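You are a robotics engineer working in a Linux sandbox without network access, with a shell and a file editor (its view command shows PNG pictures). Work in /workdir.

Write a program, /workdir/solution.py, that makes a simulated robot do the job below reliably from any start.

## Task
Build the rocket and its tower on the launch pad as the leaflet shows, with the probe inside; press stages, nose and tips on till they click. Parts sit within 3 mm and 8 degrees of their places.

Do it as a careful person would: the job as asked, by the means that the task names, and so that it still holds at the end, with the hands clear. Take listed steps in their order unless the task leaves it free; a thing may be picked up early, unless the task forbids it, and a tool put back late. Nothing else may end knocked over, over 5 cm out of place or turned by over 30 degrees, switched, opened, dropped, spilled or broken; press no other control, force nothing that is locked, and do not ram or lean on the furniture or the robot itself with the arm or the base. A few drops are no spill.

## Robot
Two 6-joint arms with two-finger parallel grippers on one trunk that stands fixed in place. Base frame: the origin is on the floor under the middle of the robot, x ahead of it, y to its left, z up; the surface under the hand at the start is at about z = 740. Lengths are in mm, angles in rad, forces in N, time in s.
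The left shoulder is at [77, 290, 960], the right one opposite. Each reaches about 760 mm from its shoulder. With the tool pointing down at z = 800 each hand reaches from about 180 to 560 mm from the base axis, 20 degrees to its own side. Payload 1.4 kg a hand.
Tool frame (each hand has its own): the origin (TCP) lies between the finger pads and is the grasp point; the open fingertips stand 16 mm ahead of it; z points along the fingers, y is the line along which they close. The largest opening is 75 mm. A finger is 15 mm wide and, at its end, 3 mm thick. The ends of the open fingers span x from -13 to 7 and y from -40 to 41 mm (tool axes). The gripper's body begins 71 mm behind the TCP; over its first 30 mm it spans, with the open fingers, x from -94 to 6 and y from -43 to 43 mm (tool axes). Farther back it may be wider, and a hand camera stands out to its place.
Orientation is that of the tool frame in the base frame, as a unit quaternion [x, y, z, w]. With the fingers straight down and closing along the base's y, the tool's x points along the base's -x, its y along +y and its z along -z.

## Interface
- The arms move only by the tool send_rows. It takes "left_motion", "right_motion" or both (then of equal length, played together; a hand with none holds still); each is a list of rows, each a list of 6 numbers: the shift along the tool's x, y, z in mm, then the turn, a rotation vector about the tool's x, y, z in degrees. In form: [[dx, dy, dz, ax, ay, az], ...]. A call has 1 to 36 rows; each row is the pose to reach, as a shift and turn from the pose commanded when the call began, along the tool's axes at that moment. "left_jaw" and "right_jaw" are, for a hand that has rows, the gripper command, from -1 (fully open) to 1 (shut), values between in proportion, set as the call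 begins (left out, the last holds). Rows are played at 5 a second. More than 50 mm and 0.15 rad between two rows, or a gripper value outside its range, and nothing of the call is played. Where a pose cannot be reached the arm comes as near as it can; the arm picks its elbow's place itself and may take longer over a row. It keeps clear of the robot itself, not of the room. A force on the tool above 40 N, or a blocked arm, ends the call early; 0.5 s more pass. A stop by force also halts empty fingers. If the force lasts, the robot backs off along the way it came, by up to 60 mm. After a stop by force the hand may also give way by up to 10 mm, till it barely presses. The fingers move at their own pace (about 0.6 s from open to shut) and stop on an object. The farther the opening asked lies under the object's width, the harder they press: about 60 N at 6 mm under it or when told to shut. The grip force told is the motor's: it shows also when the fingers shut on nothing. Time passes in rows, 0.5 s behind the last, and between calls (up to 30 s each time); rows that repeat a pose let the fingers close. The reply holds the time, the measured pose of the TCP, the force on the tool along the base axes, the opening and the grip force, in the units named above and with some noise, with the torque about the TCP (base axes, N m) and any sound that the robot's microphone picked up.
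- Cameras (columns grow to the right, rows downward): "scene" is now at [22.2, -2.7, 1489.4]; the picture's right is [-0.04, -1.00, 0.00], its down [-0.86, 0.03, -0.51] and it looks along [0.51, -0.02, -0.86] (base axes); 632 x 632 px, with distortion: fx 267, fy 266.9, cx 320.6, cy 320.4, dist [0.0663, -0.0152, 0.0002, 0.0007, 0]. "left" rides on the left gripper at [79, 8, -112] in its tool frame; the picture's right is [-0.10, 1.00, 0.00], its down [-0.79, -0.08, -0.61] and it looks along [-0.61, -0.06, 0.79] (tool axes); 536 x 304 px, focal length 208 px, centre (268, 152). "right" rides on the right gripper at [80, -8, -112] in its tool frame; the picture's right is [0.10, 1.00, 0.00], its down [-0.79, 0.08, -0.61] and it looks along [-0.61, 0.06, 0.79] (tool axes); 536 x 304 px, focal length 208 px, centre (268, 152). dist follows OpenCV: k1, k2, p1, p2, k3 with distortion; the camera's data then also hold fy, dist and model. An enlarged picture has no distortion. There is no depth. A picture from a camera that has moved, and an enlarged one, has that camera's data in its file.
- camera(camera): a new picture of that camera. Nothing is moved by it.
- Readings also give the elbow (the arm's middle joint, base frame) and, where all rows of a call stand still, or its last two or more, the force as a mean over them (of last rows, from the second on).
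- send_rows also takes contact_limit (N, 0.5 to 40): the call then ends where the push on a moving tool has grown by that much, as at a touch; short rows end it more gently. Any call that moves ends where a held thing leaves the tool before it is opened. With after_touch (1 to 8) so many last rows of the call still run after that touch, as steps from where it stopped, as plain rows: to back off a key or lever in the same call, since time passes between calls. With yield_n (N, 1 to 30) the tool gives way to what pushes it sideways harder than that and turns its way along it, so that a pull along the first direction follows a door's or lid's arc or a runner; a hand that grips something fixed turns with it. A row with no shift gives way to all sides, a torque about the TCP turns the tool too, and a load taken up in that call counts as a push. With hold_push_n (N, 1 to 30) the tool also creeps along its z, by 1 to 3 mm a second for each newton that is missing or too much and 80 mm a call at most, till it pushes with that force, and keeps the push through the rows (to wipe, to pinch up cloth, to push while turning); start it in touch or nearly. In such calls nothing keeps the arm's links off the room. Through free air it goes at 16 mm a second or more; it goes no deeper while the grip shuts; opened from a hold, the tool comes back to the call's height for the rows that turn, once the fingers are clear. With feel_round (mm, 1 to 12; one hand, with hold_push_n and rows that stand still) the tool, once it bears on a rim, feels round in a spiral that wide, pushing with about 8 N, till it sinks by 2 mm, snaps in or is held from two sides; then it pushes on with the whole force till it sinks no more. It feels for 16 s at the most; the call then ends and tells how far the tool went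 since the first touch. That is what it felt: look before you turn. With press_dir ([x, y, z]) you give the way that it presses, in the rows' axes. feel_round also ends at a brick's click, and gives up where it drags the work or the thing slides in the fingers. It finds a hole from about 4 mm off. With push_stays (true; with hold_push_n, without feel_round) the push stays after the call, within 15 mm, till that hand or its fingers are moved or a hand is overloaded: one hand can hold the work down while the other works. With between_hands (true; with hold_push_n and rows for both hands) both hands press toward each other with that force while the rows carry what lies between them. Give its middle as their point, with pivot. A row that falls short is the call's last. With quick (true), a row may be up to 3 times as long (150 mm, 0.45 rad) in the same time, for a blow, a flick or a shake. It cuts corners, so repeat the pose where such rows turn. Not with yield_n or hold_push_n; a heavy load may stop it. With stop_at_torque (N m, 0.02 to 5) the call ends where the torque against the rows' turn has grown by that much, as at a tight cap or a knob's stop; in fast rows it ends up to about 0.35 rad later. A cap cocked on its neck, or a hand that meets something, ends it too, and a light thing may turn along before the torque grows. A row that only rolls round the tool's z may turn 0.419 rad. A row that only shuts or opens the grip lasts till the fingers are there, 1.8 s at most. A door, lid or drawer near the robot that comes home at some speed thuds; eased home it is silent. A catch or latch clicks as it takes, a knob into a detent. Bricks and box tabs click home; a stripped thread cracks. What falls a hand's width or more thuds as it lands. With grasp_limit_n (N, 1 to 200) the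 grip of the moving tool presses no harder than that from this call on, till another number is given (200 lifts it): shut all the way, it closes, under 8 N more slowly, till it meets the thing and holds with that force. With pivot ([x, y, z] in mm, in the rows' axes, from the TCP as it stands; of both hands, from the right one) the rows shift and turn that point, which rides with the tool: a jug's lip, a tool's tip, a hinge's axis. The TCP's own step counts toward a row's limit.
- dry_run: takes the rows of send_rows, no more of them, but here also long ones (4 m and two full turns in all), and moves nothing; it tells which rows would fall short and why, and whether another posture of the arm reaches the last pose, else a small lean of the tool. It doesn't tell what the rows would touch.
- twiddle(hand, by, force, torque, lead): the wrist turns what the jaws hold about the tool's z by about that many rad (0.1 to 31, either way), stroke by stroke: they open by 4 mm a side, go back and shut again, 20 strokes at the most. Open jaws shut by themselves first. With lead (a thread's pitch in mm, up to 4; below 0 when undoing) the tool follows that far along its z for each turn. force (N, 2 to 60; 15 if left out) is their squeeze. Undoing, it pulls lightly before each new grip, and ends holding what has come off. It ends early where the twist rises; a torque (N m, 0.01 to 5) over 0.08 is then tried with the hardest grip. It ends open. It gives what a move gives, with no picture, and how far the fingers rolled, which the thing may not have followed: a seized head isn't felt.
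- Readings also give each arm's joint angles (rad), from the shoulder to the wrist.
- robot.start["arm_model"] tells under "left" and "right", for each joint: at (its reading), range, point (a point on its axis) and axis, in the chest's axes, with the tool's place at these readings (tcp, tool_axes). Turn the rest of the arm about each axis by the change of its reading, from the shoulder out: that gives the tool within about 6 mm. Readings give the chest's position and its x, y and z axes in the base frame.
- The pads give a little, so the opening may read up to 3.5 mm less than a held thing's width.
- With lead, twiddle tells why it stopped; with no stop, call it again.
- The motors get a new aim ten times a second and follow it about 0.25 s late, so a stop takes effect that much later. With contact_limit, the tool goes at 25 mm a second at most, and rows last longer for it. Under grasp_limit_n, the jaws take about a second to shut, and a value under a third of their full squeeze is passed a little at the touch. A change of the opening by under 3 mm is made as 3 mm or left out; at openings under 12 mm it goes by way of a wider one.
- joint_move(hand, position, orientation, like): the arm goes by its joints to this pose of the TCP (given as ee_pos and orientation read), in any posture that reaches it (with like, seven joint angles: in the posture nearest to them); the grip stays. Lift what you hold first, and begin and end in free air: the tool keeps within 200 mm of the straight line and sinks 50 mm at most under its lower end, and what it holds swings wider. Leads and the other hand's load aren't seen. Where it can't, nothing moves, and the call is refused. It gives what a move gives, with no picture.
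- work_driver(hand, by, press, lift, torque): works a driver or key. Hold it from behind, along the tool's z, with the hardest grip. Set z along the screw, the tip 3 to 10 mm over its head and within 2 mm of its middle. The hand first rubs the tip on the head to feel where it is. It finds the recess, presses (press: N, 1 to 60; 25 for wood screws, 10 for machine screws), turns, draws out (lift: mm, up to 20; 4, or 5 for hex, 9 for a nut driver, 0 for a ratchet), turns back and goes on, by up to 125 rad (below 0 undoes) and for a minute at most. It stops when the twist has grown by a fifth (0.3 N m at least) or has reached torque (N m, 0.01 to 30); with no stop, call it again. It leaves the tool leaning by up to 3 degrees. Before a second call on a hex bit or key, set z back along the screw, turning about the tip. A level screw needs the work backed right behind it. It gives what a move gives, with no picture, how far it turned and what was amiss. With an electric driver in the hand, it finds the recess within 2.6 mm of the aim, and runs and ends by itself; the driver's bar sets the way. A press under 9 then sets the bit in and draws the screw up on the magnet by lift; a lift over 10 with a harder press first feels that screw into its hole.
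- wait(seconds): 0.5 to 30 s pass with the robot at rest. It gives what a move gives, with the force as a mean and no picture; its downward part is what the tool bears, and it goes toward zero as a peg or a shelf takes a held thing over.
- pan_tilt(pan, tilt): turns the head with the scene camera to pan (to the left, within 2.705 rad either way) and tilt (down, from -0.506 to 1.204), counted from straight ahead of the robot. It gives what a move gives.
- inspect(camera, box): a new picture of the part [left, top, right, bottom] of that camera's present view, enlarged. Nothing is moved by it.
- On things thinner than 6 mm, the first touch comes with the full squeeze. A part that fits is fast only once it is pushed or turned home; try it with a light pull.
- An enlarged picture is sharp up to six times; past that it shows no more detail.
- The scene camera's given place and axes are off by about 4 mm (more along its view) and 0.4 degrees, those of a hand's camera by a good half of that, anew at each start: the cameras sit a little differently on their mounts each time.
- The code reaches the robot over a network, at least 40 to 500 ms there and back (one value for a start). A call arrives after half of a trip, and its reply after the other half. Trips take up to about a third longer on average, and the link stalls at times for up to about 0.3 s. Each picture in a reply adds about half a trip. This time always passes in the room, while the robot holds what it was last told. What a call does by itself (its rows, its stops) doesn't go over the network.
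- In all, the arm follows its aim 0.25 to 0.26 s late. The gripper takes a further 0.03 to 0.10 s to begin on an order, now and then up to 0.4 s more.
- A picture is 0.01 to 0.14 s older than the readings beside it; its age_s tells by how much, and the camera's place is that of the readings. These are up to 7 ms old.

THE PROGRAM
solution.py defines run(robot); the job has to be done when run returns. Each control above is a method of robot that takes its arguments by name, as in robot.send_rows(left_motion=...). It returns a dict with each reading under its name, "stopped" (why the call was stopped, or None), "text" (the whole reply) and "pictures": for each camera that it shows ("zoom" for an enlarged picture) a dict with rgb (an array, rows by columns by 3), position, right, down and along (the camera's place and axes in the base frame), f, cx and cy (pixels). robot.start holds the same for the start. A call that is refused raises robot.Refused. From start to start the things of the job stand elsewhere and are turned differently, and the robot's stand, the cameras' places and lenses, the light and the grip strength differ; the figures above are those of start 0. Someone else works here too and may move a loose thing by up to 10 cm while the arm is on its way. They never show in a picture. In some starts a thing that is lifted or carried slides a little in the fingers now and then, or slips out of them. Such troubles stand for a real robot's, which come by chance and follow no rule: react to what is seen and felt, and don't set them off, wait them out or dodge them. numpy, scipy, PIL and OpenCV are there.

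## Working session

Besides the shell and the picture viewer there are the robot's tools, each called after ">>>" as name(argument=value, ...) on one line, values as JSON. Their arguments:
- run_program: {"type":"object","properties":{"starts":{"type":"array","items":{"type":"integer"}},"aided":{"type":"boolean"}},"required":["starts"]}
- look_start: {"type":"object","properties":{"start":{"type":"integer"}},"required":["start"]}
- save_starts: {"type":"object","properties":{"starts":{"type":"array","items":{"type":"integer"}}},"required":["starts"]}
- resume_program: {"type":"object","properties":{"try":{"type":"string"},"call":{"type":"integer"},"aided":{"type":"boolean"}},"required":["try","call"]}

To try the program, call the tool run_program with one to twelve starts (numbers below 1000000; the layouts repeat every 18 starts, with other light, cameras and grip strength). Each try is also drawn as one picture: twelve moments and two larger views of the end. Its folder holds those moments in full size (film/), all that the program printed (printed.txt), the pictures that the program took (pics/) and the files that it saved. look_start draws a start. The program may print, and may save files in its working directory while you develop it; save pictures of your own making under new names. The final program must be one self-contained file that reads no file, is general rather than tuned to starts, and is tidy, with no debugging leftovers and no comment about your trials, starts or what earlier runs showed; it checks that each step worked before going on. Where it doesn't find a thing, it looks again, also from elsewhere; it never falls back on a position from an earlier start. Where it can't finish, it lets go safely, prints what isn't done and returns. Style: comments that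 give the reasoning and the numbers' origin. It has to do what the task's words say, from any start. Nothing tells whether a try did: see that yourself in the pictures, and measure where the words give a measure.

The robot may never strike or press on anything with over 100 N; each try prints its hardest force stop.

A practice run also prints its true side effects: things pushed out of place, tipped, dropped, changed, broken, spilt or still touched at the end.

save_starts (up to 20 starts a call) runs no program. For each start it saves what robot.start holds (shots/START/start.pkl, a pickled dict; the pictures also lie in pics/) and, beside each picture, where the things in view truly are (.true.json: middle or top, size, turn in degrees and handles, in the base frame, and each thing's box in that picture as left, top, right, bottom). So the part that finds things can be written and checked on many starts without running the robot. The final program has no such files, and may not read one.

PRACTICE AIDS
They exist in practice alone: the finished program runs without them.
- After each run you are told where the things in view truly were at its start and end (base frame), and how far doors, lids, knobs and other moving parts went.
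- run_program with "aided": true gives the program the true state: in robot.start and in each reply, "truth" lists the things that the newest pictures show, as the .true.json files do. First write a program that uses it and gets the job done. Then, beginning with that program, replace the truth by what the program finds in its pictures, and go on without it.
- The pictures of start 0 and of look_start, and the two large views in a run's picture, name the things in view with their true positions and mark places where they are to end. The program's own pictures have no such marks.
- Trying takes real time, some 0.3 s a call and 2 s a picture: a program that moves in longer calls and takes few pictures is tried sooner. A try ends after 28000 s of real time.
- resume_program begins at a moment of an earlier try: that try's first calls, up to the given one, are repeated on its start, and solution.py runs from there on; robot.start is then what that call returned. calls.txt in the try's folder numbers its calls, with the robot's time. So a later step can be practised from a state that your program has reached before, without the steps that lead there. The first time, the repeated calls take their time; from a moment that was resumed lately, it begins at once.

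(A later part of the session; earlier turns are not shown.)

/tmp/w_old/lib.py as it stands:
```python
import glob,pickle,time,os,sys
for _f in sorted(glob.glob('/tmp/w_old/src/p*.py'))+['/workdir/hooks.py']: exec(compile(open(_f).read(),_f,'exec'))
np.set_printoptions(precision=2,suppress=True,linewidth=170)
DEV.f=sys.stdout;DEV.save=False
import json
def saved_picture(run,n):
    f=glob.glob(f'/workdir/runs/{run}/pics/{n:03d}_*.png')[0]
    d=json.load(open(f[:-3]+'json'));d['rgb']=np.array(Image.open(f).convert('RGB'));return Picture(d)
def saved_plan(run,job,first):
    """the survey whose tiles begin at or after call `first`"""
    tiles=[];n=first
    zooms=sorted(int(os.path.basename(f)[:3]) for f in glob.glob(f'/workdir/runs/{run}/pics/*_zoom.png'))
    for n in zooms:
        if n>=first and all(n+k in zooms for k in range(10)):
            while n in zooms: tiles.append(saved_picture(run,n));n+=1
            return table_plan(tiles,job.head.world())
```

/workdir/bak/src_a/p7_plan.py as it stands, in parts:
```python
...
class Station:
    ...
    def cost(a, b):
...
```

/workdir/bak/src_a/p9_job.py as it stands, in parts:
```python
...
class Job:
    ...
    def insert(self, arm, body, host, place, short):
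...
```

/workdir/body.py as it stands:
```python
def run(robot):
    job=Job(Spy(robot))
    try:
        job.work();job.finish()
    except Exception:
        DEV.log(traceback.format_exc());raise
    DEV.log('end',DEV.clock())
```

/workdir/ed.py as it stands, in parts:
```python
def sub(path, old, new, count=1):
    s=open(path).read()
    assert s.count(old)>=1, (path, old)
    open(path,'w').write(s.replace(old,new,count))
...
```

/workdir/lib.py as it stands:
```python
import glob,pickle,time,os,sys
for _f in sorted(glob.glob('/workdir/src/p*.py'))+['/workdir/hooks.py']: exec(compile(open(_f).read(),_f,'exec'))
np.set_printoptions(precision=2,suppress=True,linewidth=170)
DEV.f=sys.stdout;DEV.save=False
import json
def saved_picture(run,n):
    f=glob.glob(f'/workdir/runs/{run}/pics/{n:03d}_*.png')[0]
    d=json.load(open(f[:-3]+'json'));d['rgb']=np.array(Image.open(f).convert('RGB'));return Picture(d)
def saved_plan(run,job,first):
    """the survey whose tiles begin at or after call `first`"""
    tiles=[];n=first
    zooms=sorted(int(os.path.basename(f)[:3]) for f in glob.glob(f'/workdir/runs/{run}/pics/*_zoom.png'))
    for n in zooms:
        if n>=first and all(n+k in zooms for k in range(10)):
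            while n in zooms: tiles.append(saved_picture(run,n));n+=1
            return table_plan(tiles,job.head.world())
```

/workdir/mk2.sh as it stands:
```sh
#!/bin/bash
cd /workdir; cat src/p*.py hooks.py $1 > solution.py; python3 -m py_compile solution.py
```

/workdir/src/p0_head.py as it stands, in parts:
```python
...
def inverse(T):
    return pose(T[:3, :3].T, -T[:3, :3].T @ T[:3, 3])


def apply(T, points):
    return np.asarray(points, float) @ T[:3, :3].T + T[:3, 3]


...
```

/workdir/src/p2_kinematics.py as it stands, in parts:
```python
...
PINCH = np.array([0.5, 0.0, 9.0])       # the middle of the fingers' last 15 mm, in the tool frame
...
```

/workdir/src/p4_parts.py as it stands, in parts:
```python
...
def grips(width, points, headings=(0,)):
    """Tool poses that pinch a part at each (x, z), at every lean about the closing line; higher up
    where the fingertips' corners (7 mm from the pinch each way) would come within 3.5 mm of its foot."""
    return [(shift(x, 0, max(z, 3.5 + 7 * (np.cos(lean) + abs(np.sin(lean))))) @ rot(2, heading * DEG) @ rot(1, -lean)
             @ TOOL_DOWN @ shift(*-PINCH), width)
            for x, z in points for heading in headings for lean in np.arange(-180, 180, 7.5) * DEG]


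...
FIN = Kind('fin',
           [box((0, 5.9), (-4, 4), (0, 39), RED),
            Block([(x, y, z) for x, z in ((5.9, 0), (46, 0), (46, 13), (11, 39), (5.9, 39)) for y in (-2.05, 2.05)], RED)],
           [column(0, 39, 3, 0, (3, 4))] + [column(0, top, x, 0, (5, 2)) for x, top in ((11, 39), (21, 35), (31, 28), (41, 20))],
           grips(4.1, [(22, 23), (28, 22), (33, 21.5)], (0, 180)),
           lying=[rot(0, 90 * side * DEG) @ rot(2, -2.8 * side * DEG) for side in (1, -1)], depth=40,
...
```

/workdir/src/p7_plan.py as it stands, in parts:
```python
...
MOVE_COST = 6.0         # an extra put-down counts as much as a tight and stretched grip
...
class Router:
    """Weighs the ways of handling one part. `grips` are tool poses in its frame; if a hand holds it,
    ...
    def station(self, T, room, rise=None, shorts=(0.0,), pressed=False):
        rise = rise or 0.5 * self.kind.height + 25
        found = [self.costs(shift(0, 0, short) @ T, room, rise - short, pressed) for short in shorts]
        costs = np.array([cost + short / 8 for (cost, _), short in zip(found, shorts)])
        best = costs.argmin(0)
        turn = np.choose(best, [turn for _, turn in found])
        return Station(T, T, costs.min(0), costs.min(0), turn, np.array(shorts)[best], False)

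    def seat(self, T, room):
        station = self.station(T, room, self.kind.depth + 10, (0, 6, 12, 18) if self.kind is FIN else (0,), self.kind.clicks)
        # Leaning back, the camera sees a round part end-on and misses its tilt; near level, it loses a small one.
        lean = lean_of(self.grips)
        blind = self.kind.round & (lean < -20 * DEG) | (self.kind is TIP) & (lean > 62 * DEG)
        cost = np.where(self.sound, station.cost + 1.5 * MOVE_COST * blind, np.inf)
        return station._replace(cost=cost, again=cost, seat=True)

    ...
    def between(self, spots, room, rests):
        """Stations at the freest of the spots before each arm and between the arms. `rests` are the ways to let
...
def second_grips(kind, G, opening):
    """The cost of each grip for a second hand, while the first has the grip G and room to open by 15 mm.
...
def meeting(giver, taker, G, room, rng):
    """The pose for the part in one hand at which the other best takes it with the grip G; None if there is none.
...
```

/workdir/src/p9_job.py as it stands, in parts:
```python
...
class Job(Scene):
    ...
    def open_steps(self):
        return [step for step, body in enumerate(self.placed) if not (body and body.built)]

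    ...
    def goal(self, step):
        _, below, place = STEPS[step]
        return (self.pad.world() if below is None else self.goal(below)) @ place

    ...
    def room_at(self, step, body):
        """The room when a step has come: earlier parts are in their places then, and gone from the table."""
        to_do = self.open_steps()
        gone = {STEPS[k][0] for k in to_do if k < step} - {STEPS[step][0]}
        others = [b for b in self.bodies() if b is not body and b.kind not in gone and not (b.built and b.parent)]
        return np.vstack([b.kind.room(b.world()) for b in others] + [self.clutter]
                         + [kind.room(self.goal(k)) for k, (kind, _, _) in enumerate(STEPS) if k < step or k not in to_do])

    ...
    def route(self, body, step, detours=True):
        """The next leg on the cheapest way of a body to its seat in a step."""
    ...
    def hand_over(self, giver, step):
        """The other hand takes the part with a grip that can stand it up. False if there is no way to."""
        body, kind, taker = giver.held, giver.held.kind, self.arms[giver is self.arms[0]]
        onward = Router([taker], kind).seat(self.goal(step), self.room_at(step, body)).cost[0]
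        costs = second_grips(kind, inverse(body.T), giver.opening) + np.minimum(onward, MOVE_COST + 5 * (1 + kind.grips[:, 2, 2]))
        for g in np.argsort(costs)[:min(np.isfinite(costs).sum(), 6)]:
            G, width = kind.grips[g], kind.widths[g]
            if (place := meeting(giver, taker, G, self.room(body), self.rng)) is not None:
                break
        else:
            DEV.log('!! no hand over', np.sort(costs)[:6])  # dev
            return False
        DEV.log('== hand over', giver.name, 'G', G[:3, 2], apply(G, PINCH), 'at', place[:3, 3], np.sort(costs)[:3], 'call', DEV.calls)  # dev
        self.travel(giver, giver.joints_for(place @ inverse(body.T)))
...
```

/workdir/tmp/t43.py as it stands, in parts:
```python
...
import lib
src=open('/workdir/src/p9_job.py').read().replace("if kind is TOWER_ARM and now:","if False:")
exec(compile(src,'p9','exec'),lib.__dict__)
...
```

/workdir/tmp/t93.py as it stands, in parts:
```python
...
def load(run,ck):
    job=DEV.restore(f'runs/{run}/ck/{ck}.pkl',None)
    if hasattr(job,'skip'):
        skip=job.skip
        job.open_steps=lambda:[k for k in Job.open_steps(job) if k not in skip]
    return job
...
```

```bash
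cd /workdir && cat src/p7_plan.py
```

```text
# ---------------------------------------------------------------------------
# Planning: which hand, which grip, and where to put a part down if one grip cannot do it all.
# Everything stands on the table, so a hand that is clear at a pose is clear straight above it too.
# ---------------------------------------------------------------------------

FINGER_GAP = 5.0        # mm of air on each side of a part that the open fingers need at the least
STAND_BACK = 70.0       # mm from a hand-over at which a hand is clear of the other
MOVE_COST = 6.0         # an extra put-down counts as much as a tight and stretched grip
# Safety margins (mm) grow from the fingertips, whose place is known best, toward the arm.
HAND_MARGINS = np.r_[np.tile(0.8 + 0.04 * (16 - FINGER_BALLS[:, 2]), 2), np.full(len(HAND_BALLS), 5.0)]
BALL_GROUPS = [HAND_MARGINS < 1.4, (HAND_MARGINS >= 1.4) & (HAND_MARGINS < 5), HAND_MARGINS >= 5]


# Columns round the robot's crossbar, mast and arm mounts that it keeps its hands out of, mapped with dry_run.
OWN_FRAME = np.array([(0, 0, 0, 166, 480, 0, 860), (0, 0, 0, 0, 0, 61, 1600)]
                     + [(65, y, 0, 0, 0, 65, 1005) for y in (-300, 300)], float)
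FRAME_BALLS = np.r_[HAND_BALLS, [(0, y, z, 10) for y in (-20, 20) for z in (8, -40)]]


def frame_air(arm, q):
    """Air between the robot's frame and the hand as the robot reckons it, less the 10 mm that an aim runs ahead."""
    tools = arm.base @ forward(q)
    centres = FRAME_BALLS[:, :3] @ tools[:, :3, :3].transpose(0, 2, 1) + tools[:, None, :3, 3]
    return (distances(centres, OWN_FRAME) - FRAME_BALLS[:, 3]).min(1) - 10


def clearances(centres, radii, room):
    """Air (n, m) round balls (n, m, 3): over the table and from the columns near them."""
    air = centres[..., 2] - TABLE_Z
    if len(centres):
        low, high = centres.min((0, 1)), centres.max((0, 1))
        reach = room[:, 3:6].sum(1)[:, None] + radii.max() + 30
        near = room[((room[:, :2] > low[:2] - reach) & (room[:, :2] < high[:2] + reach)).all(1)
                    & (room[:, 6] > (centres[..., 2] - radii).min() - 30)]
        for k in range(0, len(centres), 64):
            air[k:k + 64] = np.minimum(air[k:k + 64], distances(centres[k:k + 64], near))
    return air - radii


def arm_balls(arm, q):
    """Centres (n, m, 3) and radii of the balls that fill an arm and its hand at n joints."""
    tools = arm.shoulder.world() @ forward(q + arm.errors[0])
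    centres, radii = zip(hand_balls(tools, arm.opening), link_balls(arm.base, q))
    return np.concatenate(centres, 1), np.concatenate(radii)


def arm_columns(arm, q):
    """Columns that hold an arm at the joints q: the other one may pass beside it or over it."""
    (centres,), radii = arm_balls(arm, q[None])
    return np.c_[centres[:, :2], np.zeros((len(radii), 3)), radii, centres[:, 2] + radii]


def posture_cost(q):
    """Rises toward the joints' ends, where a correction or a push has no room."""
    room = np.minimum(q - Q_MIN, Q_MAX - q) - [0.05, 0.05, 0.03, 0.05, 0.06, 0.08]
    cost = (np.exp(-np.maximum(room, 0) / [0.1, 0.1, 0.22, 0.12, 0.15, 0.1]) * [2, 2, 4, 3, 3, 2]).sum(-1)
    # The elbow's last 20 degrees add only 8 mm of reach, and there the readings are least true.
    cost += 12 * np.exp(-np.maximum(room[..., 2], 0) / 0.11) + 0.4 * q[..., 4] ** 2
    return np.where((room > 0).all(-1), cost, np.inf)


def strain(q, points):
    """The robot ends a call when a joint lags by about 10 degrees. This passes 1 where a push of
    28 N (a usual click) straight down at `points`, in the arm's frame, would bring one that far."""
    frames = joint_frames(q)
    axes = np.stack([frames[:, k, :3, axis] for k, axis in enumerate(AXES)], 1)
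    torques = np.cross(axes, points - frames[:, :6, :3, 3])[..., 2] * 28 / 1000
    return ((torques / STIFFNESS / (10 * DEG)) ** 4).sum(1)


def lean_of(tools):
    """How far the fingers point forward of straight down, away from the hand's camera."""
    return np.arctan2(-tools[..., 2, 0], -tools[..., 2, 2])


def hand_cost(tools, openings, room):
    centres, radii = hand_balls(tools, openings)
    air = clearances(centres, radii + HAND_MARGINS, room)
    least = np.array([air[:, group].min(1) for group in BALL_GROUPS])
    return np.where((least > 0).all(0), (2.5 * np.exp(-np.maximum(least, 0) / [[2], [3], [8]])).sum(0), np.inf)


class Router:
    """Weighs the ways of handling one part. `grips` are tool poses in its frame; if a hand holds it,
    that hold is the last of them. `troubles` are the (arm, tool pose) at which something has gone wrong."""

    def __init__(self, arms, kind, troubles=(), held=None):
        self.arms, self.kind, self.troubles = arms, kind, troubles
        self.grips, self.widths, self.sound = kind.grips, kind.widths, kind.sound
        if held is not None:
            # A hold that is there already is not given up for a millimetre less air at its release.
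            self.grips = np.r_[self.grips, [inverse(held.T)]]
            self.widths, self.sound = np.r_[self.widths, held.parent.opening - 2], np.r_[self.sound, held.parent.sound]

    def costs(self, T, room, rise, pressed):
        """For the part at T: the cost (arm, grip) of holding it there and up to `rise` mm higher,
        and which of its like turns gives that cost."""
        tools = T @ self.kind.alike[:, None] @ self.grips
        lean = lean_of(tools)
        level = np.abs(tools[..., 2, 1])
        # The hand's camera sees a part and what is under it best at a lean of about 25 degrees.
        base = ((lean - 25 * DEG) / (35 * DEG)) ** 2 + 8 * level + 3 * ~self.sound
        possible = (level < 0.7) & (lean > -55 * DEG) & (lean < 101 * DEG)
        openings = np.broadcast_to(self.widths, base.shape)[possible] + 2 * FINGER_GAP
        tools = tools[possible]
        # The crossbar hides a part that lies close under it from a camera behind the fingers.
        sight = tools[:, None, :3] @ np.array([(60, 0, -84, 1), (40, 0, -56, 1)])[..., None]
        base[possible] += 3 * np.exp(-distances(sight[..., 0], OWN_FRAME[:1]).min(1) / 6)
        costs = np.full((len(self.arms),) + base.shape, np.inf)
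        for cost, arm in zip(costs, self.arms):
            q = arm.joints_for(tools)
            with np.errstate(invalid='ignore'):
                c = base[possible] + np.maximum(posture_cost(q),
                                                0.7 * posture_cost(arm.joints_for(shift(0, 0, rise) @ tools)))
                if pressed:
                    c += np.fmin(strain(q, apply(inverse(arm.base), T[:3, 3])), 8)
            for trouble in (T for other, T in self.troubles if other is arm):
                c += 4 * np.exp(-(((tools - trouble)[:, :3] / [0.35, 0.35, 0.35, 30]) ** 2).sum((1, 2)))
            ok = np.isfinite(c)
            if ok.any():
                c[ok] += hand_cost(tools[ok], openings[ok], room)
                ok = np.isfinite(c)
            if ok.any():
                air = np.minimum(clearances(*link_balls(arm.base, q[ok]), room).min(1) - 12, frame_air(arm, q[ok]))
                c[ok] += np.where(air > 0, 2 * np.exp(-np.maximum(air, 0) / 8), np.inf)
            cost[possible] = c
        return costs.min(1), costs.argmin(1)

    def station(self, T, room, rise=None, shorts=(0.0,), pressed=False):
        rise = rise or 0.5 * self.kind.height + 25
        found = [self.costs(shift(0, 0, short) @ T, room, rise - short, pressed) for short in shorts]
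        costs = np.array([cost + short / 8 for (cost, _), short in zip(found, shorts)])
        best = costs.argmin(0)
        turn = np.choose(best, [turn for _, turn in found])
        return Station(T, T, costs.min(0), costs.min(0), turn, np.array(shorts)[best], False)

    def seat(self, T, room):
        station = self.station(T, room, self.kind.depth + 10, (0, 6, 12, 18) if self.kind is FIN else (0,), self.kind.clicks)
        # Leaning back, the camera sees a round part end-on and misses its tilt; near level, it loses a small one.
        lean = lean_of(self.grips)
        blind = self.kind.round & (lean < -20 * DEG) | (self.kind is TIP) & (lean > 62 * DEG)
        cost = np.where(self.sound, station.cost + 1.5 * MOVE_COST * blind, np.inf)
        return station._replace(cost=cost, again=cost, seat=True)

    def hand(self, arm):
        cost = np.full((len(self.arms), len(self.grips)), np.inf)
        cost[self.arms.index(arm), -1] = 0
        return Station(None, None, cost, None, None, None, False)

    def between(self, spots, room, rests):
        """Stations at the freest of the spots before each arm and between the arms. `rests` are the ways to let
        the part go, each at all turns, as (its pose, the pose that it then takes, an extra cost)."""
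        air = np.minimum(distances(spots, room), 110)
        air[air < self.kind.shape.radius * 0.5 + 25] = -np.inf
        stations = []
        for y in 3 * (0, 280, -280):
            merit = air - 0.2 * np.linalg.norm(spots[:, :2] - (400, y), axis=1)
            if np.isfinite(merit.max()):
                spot = spots[merit.argmax()]
                air[np.linalg.norm(spots - spot, axis=1) < 100] = -np.inf
                for left, rest, extra in rests:
                    after = None if rest is left else self.station(on_table(*spot[:2]), room)
                    for place in (on_table(*spot[:2], yaw) for yaw in self.kind.yaws(left)):
                        here = self.station(place @ left, room)
                        stations.append(here._replace(cost=here.cost + extra, rest=place @ rest, again=(after or here).cost))
        return [station for station in stations if np.isfinite(station.cost.min())]


# A pose T at which a part may be taken or left, and the one at which it then comes to `rest`. For each arm
# and grip it has a cost, one for taking the part `again`, the like turn of the part that it needs, and how
# far `short` of the pose the part is let go where the fingers cannot follow (a fin).
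Station = collections.namedtuple('Station', 'T rest cost again turn short seat')


def best_move(start, end):
    cost = start.cost + end.cost
    return cost.min(), np.unravel_index(cost.argmin(), cost.shape)


def best_detour(start, end, stations):
    """The cost of the cheapest way by one or two of the stations, and the first of them."""
    if not stations:
        return np.inf, None
    costs, again = (np.array([cost.ravel() for cost in part]) for part in zip(*((s.cost, s.again) for s in stations)))
    onward = (again + end.cost.ravel()).min(1)
    onward = np.minimum(onward, [((costs + c).min(1) + onward).min() + MOVE_COST for c in again])
    total = (costs + start.cost.ravel()).min(1) + MOVE_COST + onward
    return total.min(), stations[total.argmin()]


def second_grips(kind, G, opening):
    """The cost of each grip for a second hand, while the first has the grip G and room to open by 15 mm.
    Those count that come from above, and so can stand the part on the table."""
    fit = kind.sound & (kind.grips[:, 2, 2] < -0.49)
    (first,), first_radii = hand_balls(G[None], opening + 15)
    air = np.inf
    for back in (0, 25):
        centres, radii = hand_balls(kind.grips[fit] @ shift(0, 0, -back), kind.widths[fit] + 20)
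        air = np.minimum(air, (np.linalg.norm(centres[:, :, None] - first, axis=-1) - radii[:, None] - first_radii).min((1, 2)))
    costs = np.full(len(fit), np.inf)
    costs[fit] = np.where(air > 5, 20 * np.exp(-air / 6), np.inf)
    return costs


def meeting(giver, taker, G, room, rng):
    """The pose for the part in one hand at which the other best takes it with the grip G; None if there is none.
    Before and after, each hand stands back along its fingers, and has a free way up from there."""
    places = np.c_[rng.uniform((330, -120, TABLE_Z + 130), (480, 120, TABLE_Z + 280), (20000, 3))]
    poses = np.array([pose(R, place) for R, place in zip(Rotation.random(len(places), rng).as_matrix(), places)])
    joints = np.array([[arm.joints_for(poses @ grip @ shift(0, 0, -back)) for back in (0, STAND_BACK)]
                       for arm, grip in ((giver, inverse(giver.held.T)), (taker, G))])
    with np.errstate(invalid='ignore'):
        costs = posture_cost(joints).max(1).sum(0)
    for k in np.argsort(costs)[:np.isfinite(costs).sum()]:
        (give, gone), (take, ready) = joints[:, :, k]
        if all(frame_air(arm, q[None]) > 10 and clearances(*arm_balls(arm, q[None]), room).min() > 30
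               and clearances(*arm_balls(arm, q[None]), arm_columns(other, other_q)).min() > 15
               for arm, q, other, other_q in ((taker, ready, giver, give), (giver, gone, taker, take))):
            return poses[k]


def best_shove(arms, body, room, spots, rng):
    """The arm, its tool's pose behind a body and the shift that push the body along its ground; None if there is
    no way to. A good one ends on free ground near the robot, and does not set a round part rolling."""
    T, router, pushes = body.world(), Router(arms, POINTER), []
    skin = apply(T, body.kind.shape.skin)
    middle, walls = skin.mean(0) * [1, 1, 0], room[room[:, 6] > skin[:, 2].min() + 2]
    for heading, length in itertools.product(np.arange(0, 360, 15) * DEG, (30, 50, 75)):
        way = rot(2, heading)[:3, 0]
        air = distances(skin + np.linspace(0, length, 11)[:, None, None] * way, walls)
        jammed, end = (air == 0).sum(1), (middle + length * way)[:2]
        if jammed.max() <= jammed[0] + 3 and np.linalg.norm(spots[:, :2] - end, axis=1).min() < 25:
            rolling = (body.kind.round or body.kind is TAIL) * abs(np.cross(way, T[:3, 2])[2])
            pushes.append((length / 40 - min(air[-1].min(), 25) / 3 + np.linalg.norm(end - (400, 0)) / 50
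                           + 3 * rolling + 2 * rng.random(), length, way))
    least, best = np.inf, None
    for cost, length, way in sorted(pushes, key=lambda push: push[0]):
        rear = ((skin - middle) @ way)[np.abs(np.cross(skin - middle, way)[:, 2]) < 10].min()
        for ground, gap in itertools.product((TABLE_Z, TABLE_Z + PAD_TOP), (14, 22)):
            if cost < least and ground < skin[:, 2].max() - 3:
                start, stroke = shift(*middle + (rear - gap) * way) @ shift(0, 0, ground), (length + gap - 7) * way
                hands = [router.costs(start, np.vstack([room, body.kind.room(T)]), 50, False)[0]]
                hands += [router.costs(shift(*share * stroke) @ start, room, 0, False)[0] for share in (0.3, 0.65, 1)]
                total = cost + np.mean(hands, axis=0)
                if total.min() < least:
                    i, g = np.unravel_index(total.argmin(), total.shape)
                    # For a flat part the fingertips go down from 3.5 mm over the ground to 1.
                    down = 2.5 * (skin[:, 2].max() < ground + 10)
                    least, best = total.min(), (arms[i], shift(0, 0, -down) @ start @ POINTER.grips[g], stroke)
    return best


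def climb(q):
    """Joints on a way up from q in steps of 20 mm: straight up, and toward the shoulder where the arm is too short."""
    T = forward(q)
    inward, back, way = -unit(T[:2, 3]), 0, [q]
    elbow = np.clip(q[2], Q_MIN[2], -60 * DEG)      # a straighter one gains 6 mm, and follows badly
    for up in range(20, 260, 20):
        while not (higher := backward(shift(*inward * back, up) @ T))[2] > elbow + up / 1000 and back < 300:
            back += 5
        if np.isfinite(higher).all():
            way.append(np.clip(higher, Q_MIN, Q_MAX))
    return np.array(way)


def travel_path(arm, goal, room, load):
    """A way from where the arm is up, across and down to the joints `goal`, and the pace (mm a row)
    that the air along it allows. `load` are balls in the tool frame."""
    widened = room + [0, 0, 0, 0, 0, 80, 0]     # a thing may have been moved since it was last seen

    def survey(q):
        """The air at each of some joints, and a cost for it. A fast tool strays by centimetres."""
        tools = arm.shoulder.world() @ forward(q + arm.errors[0])
        carried = load[:, :3] @ tools[:, :3, :3].transpose(0, 2, 1) + tools[:, None, :3, 3], load[:, 3]
        centres, radii = zip(arm_balls(arm, q), carried)
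        centres, radii = np.concatenate(centres, 1), np.concatenate(radii)
        air = np.minimum(clearances(centres, radii, room).min(1), frame_air(arm, q) + 10)
        unsafe = clearances(centres[:, ::4], radii[::4], widened).min(1) < 10
        return air, np.maximum(35 - air, 0) ** 2 / 15 + 200 * (air < 3) + 4 * unsafe

    def across(a, b):
        return np.linspace(a, b, int(np.abs(b - a) @ [500, 500, 400, 250, 180, 130] / 25) + 3)[1:-1]

    def effort(a, b):
        return np.abs(b - a) @ [30, 30, 30, 12, 9, 6]

    def climbing(way):
        """Going straight up or down is safe however little air there is."""
        places = forward(way)[:, :2, 3]
        return np.cumsum(2 + np.clip(np.linalg.norm(places - places[0], axis=1) / 10, 0.05, 1) * survey(way)[1])

    ups, downs = climb(arm.q), climb(goal)
    leave, arrive = climbing(ups), climbing(downs)
    best = np.inf, None
    for bound, i, j in sorted((leave[i] + arrive[j] + effort(a, b), i, j)
                              for i, a in enumerate(ups) for j, b in enumerate(downs) if i % 2 == j % 2 == 0):
        if bound < best[0]:
            middle = np.vstack([ups[i], across(ups[i], downs[j]), downs[j]])
            total = bound + survey(middle)[1].sum()
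            if total < best[0]:
                best = total, np.vstack([ups[1:i], middle, downs[:j][::-1]])
    DEV.log('    travel', len(best[1]), survey(best[1])[0].round()[::2].astype(int))  # dev
    return best[1], np.clip(0.8 * survey(best[1])[0], 8, 45)
```

```bash
cd /workdir && ls runs/057_start11 | head; grep -a -n "hand over\|SETBACK\|lifted\|== step\|== recover" runs/057_start11/printed.txt | cut -c1-200 | sed -n 1,60p
```

```text
calls.txt
ck
film
film.png
log.txt
ov
pics
printed.txt
scenes2.pkl
solution.py
```

```bash
cd /workdir && cat v.sh hooks.py | head -90
```

```text
#!/bin/bash
# compact view of a log: v.sh run [from-pattern] [lines]
sed -n "/${2:-.}/,\$p" runs/$1/log.txt | grep -v "found\|  pic \|travel\|stops so far" | awk '/hover/{h++;next} /slide|press/{n++;last=$0;next} {if(h)printf "      (%d hovers)\n",h; if(n)printf "      (%d) %s\n",n,last; h=0;n=0;print}' | sed 's/  */ /g' | cut -c1-${W:-130} | grep -v "lifted True\|gripped" | head -${3:-60}
import pickle,time,os,traceback
from PIL import Image
class Dev:
    n=0;t0=time.time();f=None;save=True;plans=0;last=None
    def log(s,*a):
        if s.f is None: s.f=open('log.txt','w');np.set_printoptions(precision=2,suppress=True,linewidth=190)
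        print(*[round(float(x),2) if isinstance(x,(float,np.floating)) else x for x in a],file=s.f,flush=True)
    def clock(s): return round(time.time()-s.t0)
    def reply(s,arm,r):
        if arm.name+'_contact_force' in r: s.last=r
        for l in r['text'].split('\n'):
            if l.startswith(('heard','stopped')): s.log('    !!',l)
    def checkpoint(s,job):
        os.makedirs('ck',exist_ok=True);G=globals();names={id(v):k for k,v in G.items() if isinstance(v,(type,Kind))}
        class P(pickle.Pickler):
            def persistent_id(p,o):
                if o is job.robot: return 'ROBOT'
                if isinstance(o,Picture): o.blurred={};o.rgb=o.rgb[:1,:1]
                return names.get(id(o)) if isinstance(o,Kind) or (isinstance(o,type) and o.__module__==Kind.__module__) else None
        with open('ck/%d.pkl'%s.calls,'wb') as f: P(f).dump(job)
    def restore(s,path,robot):
        G=globals()
        class U(pickle.Unpickler):
            def persistent_load(u,k): return robot if k=='ROBOT' else G[k]
        if robot is not None: robot.n=s.calls=int(os.path.basename(path)[:-4])
        job=U(open(path,'rb')).load()
        for b in job.stock: b.__dict__.setdefault('misses',0);b.__dict__.setdefault('laid',0)
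        for b in job.stock: b.__dict__.setdefault('fallen',b.lost or (b.kind is not NOSE and b.parent is None and b.world()[2,2]<.9))
        return job
    def force(s,arm): return s.last[arm.name+'_contact_force']
    def plan(s,plan,tiles):
        s.plans+=1
        if s.plans==1: pickle.dump([dict(rgb=t.rgb.astype('u1'),f=t.f,cx=t.centre[0]+.5,cy=t.centre[1]+.5,position=t.given[:3,3],right=t.given[:3,0],down=t.given[:3,1],along=t.given[:3,2]) for t in tiles],open('tiles.pkl','wb'))
    def observed(s,job,pic,camera,bodies):
        s.n+=1
        s.log('      pic',s.n,' '.join('%s:%d/%.2f/%.1f'%(b.kind.name[:4]+b.kind.name[-1],*b.last) for b in bodies if getattr(b,'last',(0,))[0]))
        truth=getattr(job.robot,'truth',None)
        if truth:
            for b in bodies[-1:]:
                if getattr(b,'last',(0,))[0] and len(bodies)<25:
                    c=apply(b.world(),b.kind.shape.centre)
                    t=min(truth,key=lambda t:np.linalg.norm(c-t['centre']))
                    if np.linalg.norm(c-t['centre'])<15: s.log('      pic err',b.kind.name,c-t['centre'],'tilt',np.degrees(np.arccos(min(b.world()[2,2],1))),t['tilt'])
        if not s.save: return
        arm=camera.parent
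        if arm and not np.abs(pic.turn-np.eye(4)).any():
            pickle.dump(dict(n=s.n,pic=s.pics,cam=camera.world()@pic.turn,tool=arm.world(),opening=arm.opening,bodies=[(b.kind.name,b.world(),b.built,b is arm.held,getattr(b,'last',None) if b in bodies else None) for b in job.bodies()]),s.sf);s.sf.flush()
        th=job.things(camera.parent);E=Edges(pic,camera.world()@pic.turn,th,range(len(th)))
        im=pic.rgb.clip(0,255).astype('u1').copy()
        if len(E.pixel):
            off,st=E.match(2.5)
            for p,o,t in zip(E.pixel,off,st): cv2.circle(im,tuple(np.round(p*4).astype(int).tolist()),2,(0,255,0) if t>.2 and abs(o)<1.3 else (255,0,255),-1,cv2.LINE_AA,2)
        cv2.putText(im,str(s.n),(4,16),0,.5,(0,255,255))
        os.makedirs('ov',exist_ok=True);Image.fromarray(im).save('ov/%03d.jpg'%s.n,quality=88)
DEV=Dev()
class Spy:
    """Wraps the robot; keeps a trace of all calls and logs unusual reply lines."""
    STD=('clock','left_','right_','chest','head pan','left joints allow','right joints allow','heard','stopped','stops so far')
    def __init__(s,robot):
        s._r=robot;s.start=robot.start;s.Refused=robot.Refused;s.n=0;s.f=open('trace.pkl','wb');DEV.sf=open('scenes2.pkl','wb');DEV.pics=-1;s.truth=None
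    def __getattr__(s,name):
        fn=getattr(s._r,name)
        def call(**k):
            r=fn(**k);s.n+=1
            if 'truth' in r: s.truth=r['truth']
            odd=[l for l in r['text'].split('\n') if l.strip() and not l.startswith(s.STD)]
            if name in('camera','inspect'): DEV.pics+=1
            else:
                for l in odd: DEV.log('    ##',s.n,name,l[:260])
            pickle.dump((s.n,name,k,{a:b for a,b in r.items() if a!='pictures'},DEV.extra),s.f);s.f.flush();DEV.extra=None
            DEV.calls=s.n
            return r
        return call
DEV.extra=None;DEV.calls=0
```

```bash
cd /workdir && grep -a -n -B8 -A22 "== hand over" runs/057_start11/log.txt | grep -v "travel\|pic err" | cut -c1-200 | head -60; echo ------; grep -a -n -B8 -A22 "== hand over" runs/057_start12/log.txt | grep -v "travel\|pic err" | cut -c1-200 | head -60
```

```text
294-      pic 64 finn:196/0.81/1.1
296-  centred after 1 [-0.3  -0.14 -0.   -1.4   0.31 -0.39]
297-  gripped 38.6
298-      pic 65 finn:207/0.64/0.7
300-  lifted False [-0.51  0.64 -0.65 -0.57  0.13  0.4 ] 38.6
301:== hand over right G [-0.71  0.   -0.71] [33.   0.  21.5] at [438.67  39.1  885.31] [7.46 7.55 7.61] call 231
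303-      pic 66 finn:144/0.69/0.6
306-    slid fin 0.43 0.89 [ 0.4  -0.1   2.35 -3.03 -0.55  0.17]
307-      pic 67 finn:129/0.89/0.9
309-      pic 68 finn:100/0.88/0.7
311-      pic 69 finn:112/0.91/0.4
313-      pic 70 finn:106/0.86/0.4
315-  centred after 1 [-0.17  0.41 -0.24 -1.58  0.11 -0.01]
316-  gripped 2.9
318-      pic 71 finn:118/0.80/1.1
320-!! no hand over [inf inf inf inf inf inf]
322-!! SETBACK the fin has been laid down unseen
323-== recover ['fin']
------
119-      pic 24 finn:142/0.68/0.4
121-  centred after 1 [-0.47  0.57 -0.09 -1.39 -0.18 -0.3 ]
122-  gripped 38.5
123-      pic 25 finn:134/0.77/0.9
125-  lifted False [-0.51 -0.77 -0.77 -0.15 -0.06 -1.13] 38.5
126:== hand over left G [-0.71  0.   -0.71] [33.   0.  21.5] at [369.74  29.37 899.  ] [8.81 8.98 9.02] call 93
128-      pic 26 finn:106/0.68/0.1
131-      pic 27 finn:115/0.90/1.3
133-      pic 28 finn:106/0.94/0.8
135-      pic 29 finn:76/0.94/0.4
137-      pic 30 finn:70/0.91/1.0
139-  centred after 1 [-0.55  0.1   0.25 -0.52  0.95  0.25]
140-  gripped 3.0
142-      pic 31 finn:104/0.93/0.9
144-!! no hand over [inf inf inf inf inf inf]
146-!! SETBACK the fin has been laid down unseen
147-== recover ['fin']
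148-      pic 32 padd:200/0.68/0.8 rackk:25/0.98/0.1 taill:278/0.94/0.7 boosr:113/0.95/0.3 boosr:91/0.97/0.4 boosr:112/0.98/0.5 tipp:17/0.94/0.0 towem:162/0.88/1.1
--
391-      pic 86 finn:147/0.77/0.6
393-  centred after 0 [-0.26 -0.14  0.21  0.59  0.41 -0.49]
394-  gripped 38.5
395-      pic 87 finn:126/0.73/0.5
397-  lifted False [ 0.32  0.35 -0.51  0.18  0.22 -0.52] 38.5
398:== hand over right G [-0.87  0.   -0.5 ] [33.   0.  21.5] at [454.39 117.47 961.66] [6.03 7.84 7.91] call 300
400-      pic 88 finn:103/0.76/0.3
403-      pic 89 finn:166/0.82/0.6
405-    slid fin 0.67 0.91 [ 0.03 -1.05 -0.86 -1.43  0.21  0.34]
406-      pic 90 finn:166/0.91/0.8
408-      pic 91 finn:212/0.75/0.5
410-    slid fin 0.68 0.84 [-0.01  1.63  0.09  2.63 -0.2  -0.11]
411-      pic 92 finn:210/0.84/1.1
413-  centred after 1 [-1.   -1.86  0.61 -0.18  0.06  0.13]
414-  gripped 3.0
416-      pic 93 finn:63/0.78/0.6
418-== step 4 deliver fin left cost 1.47 lean 60 at [461. -16. 798.] seat short 0 t 909 call 318
420-      pic orient 1070 0.8 [-0.03 -0.04 -0.07 -1.13 -0.14 -0.38]
```

```bash
cd /workdir && cat > tmp/t94.py <<'E'
import sys;sys.path.insert(0,'/workdir');sys.path.insert(0,'/workdir/tmp')
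from t93 import *
for run,cks in (('057_start11',(231,249)),('057_start12',(93,112))):
  for ck in cks:
    job=load(run,ck)
    for a in job.arms:
        if a.held:
            b=a.held;G=inverse(b.T)
            step=job.open_steps()[0]
            print(run,ck,a.name,b.kind.name,'sound',a.sound,'opening',a.opening,a.width,'G',G[:3,2].round(2),G[:3,0].round(2),apply(G,PINCH).round(1),'step',step,'doubts',b.doubts,'setbacks',a.setbacks)
            router=Router(job.arms,FIN,job.troubles,b)
            room,later=job.room(b),job.room_at(step,b)
            end=router.seat(job.goal(step),later)
            st=router.between(job.spots,np.vstack([room,later]),[(FIN.rests[0],FIN.rests[0],0)])
            print('  seat',end.cost[:,-1],'up',np.min([s.cost[:,-1] for s in st],0),len(st), 'route',job.route(b,step).cost)
            up=np.min([s.cost for s in st],0)
            for g in range(len(FIN.grips)):
                if FIN.sound[g] and FIN.grips[g][2,2]<-.49: print('     ',g,FIN.grips[g][:3,2].round(2),FIN.grips[g][:3,0].round(2),apply(FIN.grips[g],PINCH).round(1),'seat',end.cost[:,g].round(1),'up',up[:,g].round(1)) if ck in(249,) else 0
E
./mk2.sh body.py; OMP_NUM_THREADS=1 python3 tmp/t94.py
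```

```text
057_start11 231 right fin sound False opening 38.6 38.0 G [-0.39 -0.92 -0.01] [ 0.92 -0.39  0.01] [ 2.5  4.2 19.3] step 3 doubts 0 setbacks 0
  seat [inf inf] up [inf inf] 213 route inf
057_start11 249 left fin sound True opening 2.9 3.0999999999999996 G [-0.7   0.01 -0.72] [-0.72  0.01  0.7 ] [33.1 -0.2 21.5] step 3 doubts 0 setbacks 0
  seat [ inf 5.22] up [inf inf] 213 route inf
      11 [-0.87  0.   -0.5 ] [-0.5   0.    0.87] [22.  0. 23.] seat [inf inf] up [inf inf]
      12 [-0.79  0.   -0.61] [-0.61  0.    0.79] [22.  0. 23.] seat [inf  9.] up [inf inf]
      13 [-0.71  0.   -0.71] [-0.71  0.    0.71] [22.  0. 23.] seat [inf 6.5] up [inf inf]
      14 [-0.61  0.   -0.79] [-0.79  0.    0.61] [22.  0. 23.] seat [inf 4.8] up [3.7 3.7]
      15 [-0.5   0.   -0.87] [-0.87  0.    0.5 ] [22.  0. 23.] seat [inf  4.] up [2.6 2.6]
      16 [-0.38  0.   -0.92] [-0.92  0.    0.38] [22.  0. 23.] seat [inf 3.5] up [1.9 1.9]
      17 [-0.26  0.   -0.97] [-0.97  0.    0.26] [22.  0. 23.] seat [inf 3.4] up [1.4 1.4]
      18 [-0.13  0.   -0.99] [-0.99  0.    0.13] [22.  0. 23.] seat [inf 8.4] up [0.9 0.9]
      19 [ 0.  0. -1.] [-1.  0.  0.] [22.  0. 23.] seat [inf inf] up [0.5 0.5]
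      20 [ 0.13  0.   -0.99] [-0.99  0.   -0.13] [22.  0. 23.] seat [inf inf] up [0.3 0.3]
      21 [ 0.26  0.   -0.97] [-0.97  0.   -0.26] [22.  0. 23.] seat [inf inf] up [0.1 0.1]
      22 [ 0.38  0.   -0.92] [-0.92  0.   -0.38] [22.  0. 23.] seat [inf inf] up [0. 0.]
      26 [-0.38  0.   -0.92] [ 0.92 -0.   -0.38] [22.  0. 23.] seat [inf inf] up [0. 0.]
      27 [-0.5   0.   -0.87] [ 0.87 -0.   -0.5 ] [22.  0. 23.] seat [inf 5.1] up [0.1 0. ]
      28 [-0.61  0.   -0.79] [ 0.79 -0.   -0.61] [22.  0. 23.] seat [inf  4.] up [0.2 0.2]
      29 [-0.71  0.   -0.71] [ 0.71 -0.   -0.71] [22.  0. 23.] seat [inf 2.8] up [0.5 0.4]
      30 [-0.79  0.   -0.61] [ 0.61 -0.   -0.79] [22.  0. 23.] seat [inf 2.4] up [1. 1.]
      31 [-0.87  0.   -0.5 ] [ 0.5  -0.   -0.87] [22.  0. 23.] seat [inf 2.8] up [inf inf]
      59 [-0.87  0.   -0.5 ] [-0.5   0.    0.87] [28.  0. 22.] seat [inf inf] up [inf inf]
      60 [-0.79  0.   -0.61] [-0.61  0.    0.79] [28.  0. 22.] seat [inf 8.3] up [inf inf]
      61 [-0.71  0.   -0.71] [-0.71  0.    0.71] [28.  0. 22.] seat [inf 5.6] up [inf inf]
      62 [-0.61  0.   -0.79] [-0.79  0.    0.61] [28.  0. 22.] seat [inf  4.] up [3.8 3.8]
      63 [-0.5   0.   -0.87] [-0.87  0.    0.5 ] [28.  0. 22.] seat [inf 3.3] up [2.6 2.6]
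      64 [-0.38  0.   -0.92] [-0.92  0.    0.38] [28.  0. 22.] seat [inf 2.8] up [1.9 1.9]
      65 [-0.26  0.   -0.97] [-0.97  0.    0.26] [28.  0. 22.] seat [inf 2.7] up [1.4 1.4]
      66 [-0.13  0.   -0.99] [-0.99  0.    0.13] [28.  0. 22.] seat [inf  5.] up [0.9 0.9]
      67 [ 0.  0. -1.] [-1.  0.  0.] [28.  0. 22.] seat [inf inf] up [0.5 0.5]
      68 [ 0.13  0.   -0.99] [-0.99  0.   -0.13] [28.  0. 22.] seat [inf inf] up [0.3 0.3]
      69 [ 0.26  0.   -0.97] [-0.97  0.   -0.26] [28.  0. 22.] seat [inf inf] up [0.1 0.1]
      70 [ 0.38  0.   -0.92] [-0.92  0.   -0.38] [28.  0. 22.] seat [inf inf] up [0. 0.]
      71 [ 0.5   0.   -0.87] [-0.87  0.   -0.5 ] [28.  0. 22.] seat [inf inf] up [0.  0.1]
      72 [ 0.61  0.   -0.79] [-0.79  0.   -0.61] [28.  0. 22.] seat [inf inf] up [0.2 0.2]
      77 [-0.26  0.   -0.97] [ 0.97 -0.   -0.26] [28.  0. 22.] seat [inf inf] up [0.1 0.1]
      78 [-0.38  0.   -0.92] [ 0.92 -0.   -0.38] [28.  0. 22.] seat [inf inf] up [0. 0.]
      79 [-0.5   0.   -0.87] [ 0.87 -0.   -0.5 ] [28.  0. 22.] seat [inf  3.] up [0.1 0. ]
      80 [-0.61  0.   -0.79] [ 0.79 -0.   -0.61] [28.  0. 22.] seat [inf 1.4] up [0.2 0.2]
      81 [-0.71  0.   -0.71] [ 0.71 -0.   -0.71] [28.  0. 22.] seat [inf  1.] up [0.5 0.4]
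      82 [-0.79  0.   -0.61] [ 0.61 -0.   -0.79] [28.  0. 22.] seat [inf 1.3] up [1.1 1. ]
      83 [-0.87  0.   -0.5 ] [ 0.5  -0.   -0.87] [28.  0. 22.] seat [inf 1.9] up [inf inf]
      113 [-0.87  0.   -0.5 ] [-0.5   0.    0.87] [33.   0.  21.5] seat [inf inf] up [inf inf]
      114 [-0.79  0.   -0.61] [-0.61  0.    0.79] [33.   0.  21.5] seat [inf 8.2] up [inf inf]
      115 [-0.71  0.   -0.71] [-0.71  0.    0.71] [33.   0.  21.5] seat [inf 5.4] up [inf inf]
      116 [-0.61  0.   -0.79] [-0.79  0.    0.61] [33.   0.  21.5] seat [inf  4.] up [3.9 3.9]
      117 [-0.5   0.   -0.87] [-0.87  0.    0.5 ] [33.   0.  21.5] seat [inf 3.2] up [2.6 2.6]
      118 [-0.38  0.   -0.92] [-0.92  0.    0.38] [33.   0.  21.5] seat [inf 2.7] up [2.  1.9]
      119 [-0.26  0.   -0.97] [-0.97  0.    0.26] [33.   0.  21.5] seat [inf 2.5] up [1.4 1.4]
      120 [-0.13  0.   -0.99] [-0.99  0.    0.13] [33.   0.  21.5] seat [inf  4.] up [0.9 0.9]
      121 [ 0.  0. -1.] [-1.  0.  0.] [33.   0.  21.5] seat [inf inf] up [0.5 0.5]
      122 [ 0.13  0.   -0.99] [-0.99  0.   -0.13] [33.   0.  21.5] seat [inf inf] up [0.3 0.3]
      123 [ 0.26  0.   -0.97] [-0.97  0.   -0.26] [33.   0.  21.5] seat [inf inf] up [0.1 0.1]
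      124 [ 0.38  0.   -0.92] [-0.92  0.   -0.38] [33.   0.  21.5] seat [inf inf] up [0. 0.]
      125 [ 0.5   0.   -0.87] [-0.87  0.   -0.5 ] [33.   0.  21.5] seat [inf inf] up [0.1 0.1]
      126 [ 0.61  0.   -0.79] [-0.79  0.   -0.61] [33.   0.  21.5] seat [inf inf] up [0.2 0.2]
      127 [ 0.71  0.   -0.71] [-0.71  0.   -0.71] [33.   0.  21.5] seat [inf inf] up [0.4 0.4]
      133 [-0.13  0.   -0.99] [ 0.99 -0.   -0.13] [33.   0.  21.5] seat [inf inf] up [0.3 0.3]
      134 [-0.26  0.   -0.97] [ 0.97 -0.   -0.26] [33.   0.  21.5] seat [inf inf] up [0.1 0.1]
      135 [-0.38  0.   -0.92] [ 0.92 -0.   -0.38] [33.   0.  21.5] seat [inf inf] up [0. 0.]
      136 [-0.5   0.   -0.87] [ 0.87 -0.   -0.5 ] [33.   0.  21.5] seat [inf 1.6] up [0.1 0.1]
      137 [-0.61  0.   -0.79] [ 0.79 -0.   -0.61] [33.   0.  21.5] seat [inf 0.8] up [0.2 0.2]
      138 [-0.71  0.   -0.71] [ 0.71 -0.   -0.71] [33.   0.  21.5] seat [inf 0.8] up [0.5 0.4]
      139 [-0.79  0.   -0.61] [ 0.61 -0.   -0.79] [33.   0.  21.5] seat [inf 1.2] up [1.1 1.1]
      140 [-0.87  0.   -0.5 ] [ 0.5  -0.   -0.87] [33.   0.  21.5] seat [inf 1.8] up [inf inf]
057_start12 93 left fin sound False opening 38.5 38.0 G [ 0.39  0.92 -0.01] [-0.92  0.39  0.01] [ 7.2 -3.9 19.5] step 1 doubts 0 setbacks 0
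  seat [inf inf] up [inf inf] 196 route inf
057_start12 112 right fin sound True opening 3.0 3.0999999999999996 G [-0.7  -0.   -0.72] [-0.72  0.    0.7 ] [33.2 -0.6 22.4] step 1 doubts 0 setbacks 0
  seat [inf inf] up [inf inf] 196 route inf
```

```bash
cd /workdir && cat ed.py && cat > tmp/e.py <<'E'
from ed import *
sub('src/p9_job.py','''        onward = Router([taker], kind).seat(self.goal(step), self.room_at(step, body)).cost[0]
        costs = second_grips(kind, inverse(body.T), giver.opening) + np.minimum(onward, MOVE_COST + 5 * (1 + kind.grips[:, 2, 2]))
''','''        router, later = Router([taker], kind), self.room_at(step, body)
        stands = router.between(self.spots, np.vstack([self.room(body), later]), [(kind.rests[0], kind.rests[0], 0)])
        onward = [MOVE_COST + station.cost[0] for station in stands]
        onward.append(router.seat(self.goal(step), later).cost[0] + (0 if step == self.open_steps()[0] else np.inf))
        costs = second_grips(kind, inverse(body.T), giver.opening) + np.min(onward, axis=0)
''')
E
PYTHONPATH=. python3 tmp/e.py; cat resume1.sh; cat body.py; cat > tmp/t95.py <<'E'
import sys;sys.path.insert(0,'/workdir');sys.path.insert(0,'/workdir/tmp')
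from t93 import *
for run,ck in (('057_start11',231),('057_start12',93),('057_start12',300)):
    job=load(run,ck)
    giver=[a for a in job.arms if a.held][0];body=giver.held;kind=body.kind;taker=job.arms[giver is job.arms[0]];step=job.open_steps()[0]
    t0=time.time()
    router, later = Router([taker], kind), job.room_at(step, body)
    stands = router.between(job.spots, np.vstack([job.room(body), later]), [(kind.rests[0], kind.rests[0], 0)])
    onward = [MOVE_COST + station.cost[0] for station in stands]
    onward.append(router.seat(job.goal(step), later).cost[0])
    sg=second_grips(kind, inverse(body.T), giver.opening)
    costs = sg + np.min(onward, axis=0)
    print(run,ck,time.time()-t0)
    for g in np.argsort(costs)[:6]:
        G=kind.grips[g];print('  ',g,G[:3,2].round(2),G[:3,0].round(2),apply(G,PINCH),costs[g].round(1),sg[g].round(1),onward[-1][g].round(1),meeting(giver,taker,G,job.room(body),job.rng) is not None)
E
./mk2.sh body.py; OMP_NUM_THREADS=1 python3 tmp/t95.py
```

```text
def sub(path, old, new, count=1):
    s=open(path).read()
    assert s.count(old)>=1, (path, old)
    open(path,'w').write(s.replace(old,new,count))
def between(path, start, end, new):
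    s=open(path).read()
    a=s.index(start);b=s.index(end,a) if end else len(s)
    open(path,'w').write(s[:a]+new+s[b:])
#!/bin/bash
# resume1.sh RUN CALL STEP : goes on from a checkpoint with that one step only
(cat body_h.py | sed '1,/^def build_on/{/^def build_on/!d}'; cat <<F
def run(robot):
    job=DEV.restore('/workdir/runs/$1/ck/$2.pkl',Spy(robot))
    for arm in job.arms:
        arm.take_readings(robot.start);arm.aim=arm.q;arm.in_step=False;arm.resync()
    job.skip=set(range(20))-{$3};job.drops=[];job.moves.clear()
    harness(job,None)
    try:
        job.build()
    except Exception:
        DEV.log(traceback.format_exc());raise
    print('open',job.open_steps());DEV.log('end',DEV.clock(),job.open_steps())
DO={k:0 for k in range(20)}
F
) > tmp/body_resume.py
./mk2.sh tmp/body_resume.py
def run(robot):
    job=Job(Spy(robot))
    try:
        job.work();job.finish()
    except Exception:
        DEV.log(traceback.format_exc());raise
    DEV.log('end',DEV.clock())
057_start11 231 1.0396785736083984
   118 [-0.38  0.   -0.92] [-0.92  0.    0.38] [33.   0.  21.5] 9.2 1.2 inf False
   117 [-0.5   0.   -0.87] [-0.87  0.    0.5 ] [33.   0.  21.5] 9.4 0.8 inf False
   119 [-0.26  0.   -0.97] [-0.97  0.    0.26] [33.   0.  21.5] 9.6 2.2 inf False
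   63 [-0.5   0.   -0.87] [-0.87  0.    0.5 ] [28.  0. 22.] 10.2 1.6 inf False
   116 [-0.61  0.   -0.79] [-0.79  0.    0.61] [33.   0.  21.5] 10.4 0.5 inf False
   64 [-0.38  0.   -0.92] [-0.92  0.    0.38] [28.  0. 22.] 10.6 2.6 inf False
057_start12 93 0.9313547611236572
   117 [-0.5   0.   -0.87] [-0.87  0.    0.5 ] [33.   0.  21.5] 11.7 3.1 inf True
   116 [-0.61  0.   -0.79] [-0.79  0.    0.61] [33.   0.  21.5] 11.8 2.0 inf True
   118 [-0.38  0.   -0.92] [-0.92  0.    0.38] [33.   0.  21.5] 12.7 4.8 inf True
   62 [-0.61  0.   -0.79] [-0.79  0.    0.61] [28.  0. 22.] 13.9 4.1 inf True
   63 [-0.5   0.   -0.87] [-0.87  0.    0.5 ] [28.  0. 22.] 14.9 6.3 inf True
   119 [-0.26  0.   -0.97] [-0.97  0.    0.26] [33.   0.  21.5] 15.8 8.4 inf True
057_start12 300 0.48107433319091797
   140 [-0.87  0.   -0.5 ] [ 0.5  -0.   -0.87] [33.   0.  21.5] 6.0 4.5 1.5 True
   139 [-0.79  0.   -0.61] [ 0.61 -0.   -0.79] [33.   0.  21.5] 8.0 7.1 0.8 True
   118 [-0.38  0.   -0.92] [-0.92  0.    0.38] [33.   0.  21.5] 9.9 1.9 inf True
   117 [-0.5   0.   -0.87] [-0.87  0.    0.5 ] [33.   0.  21.5] 9.9 1.2 inf True
   119 [-0.26  0.   -0.97] [-0.97  0.    0.26] [33.   0.  21.5] 10.6 3.2 inf True
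   116 [-0.61  0.   -0.79] [-0.79  0.    0.61] [33.   0.  21.5] 10.7 0.8 inf True
```

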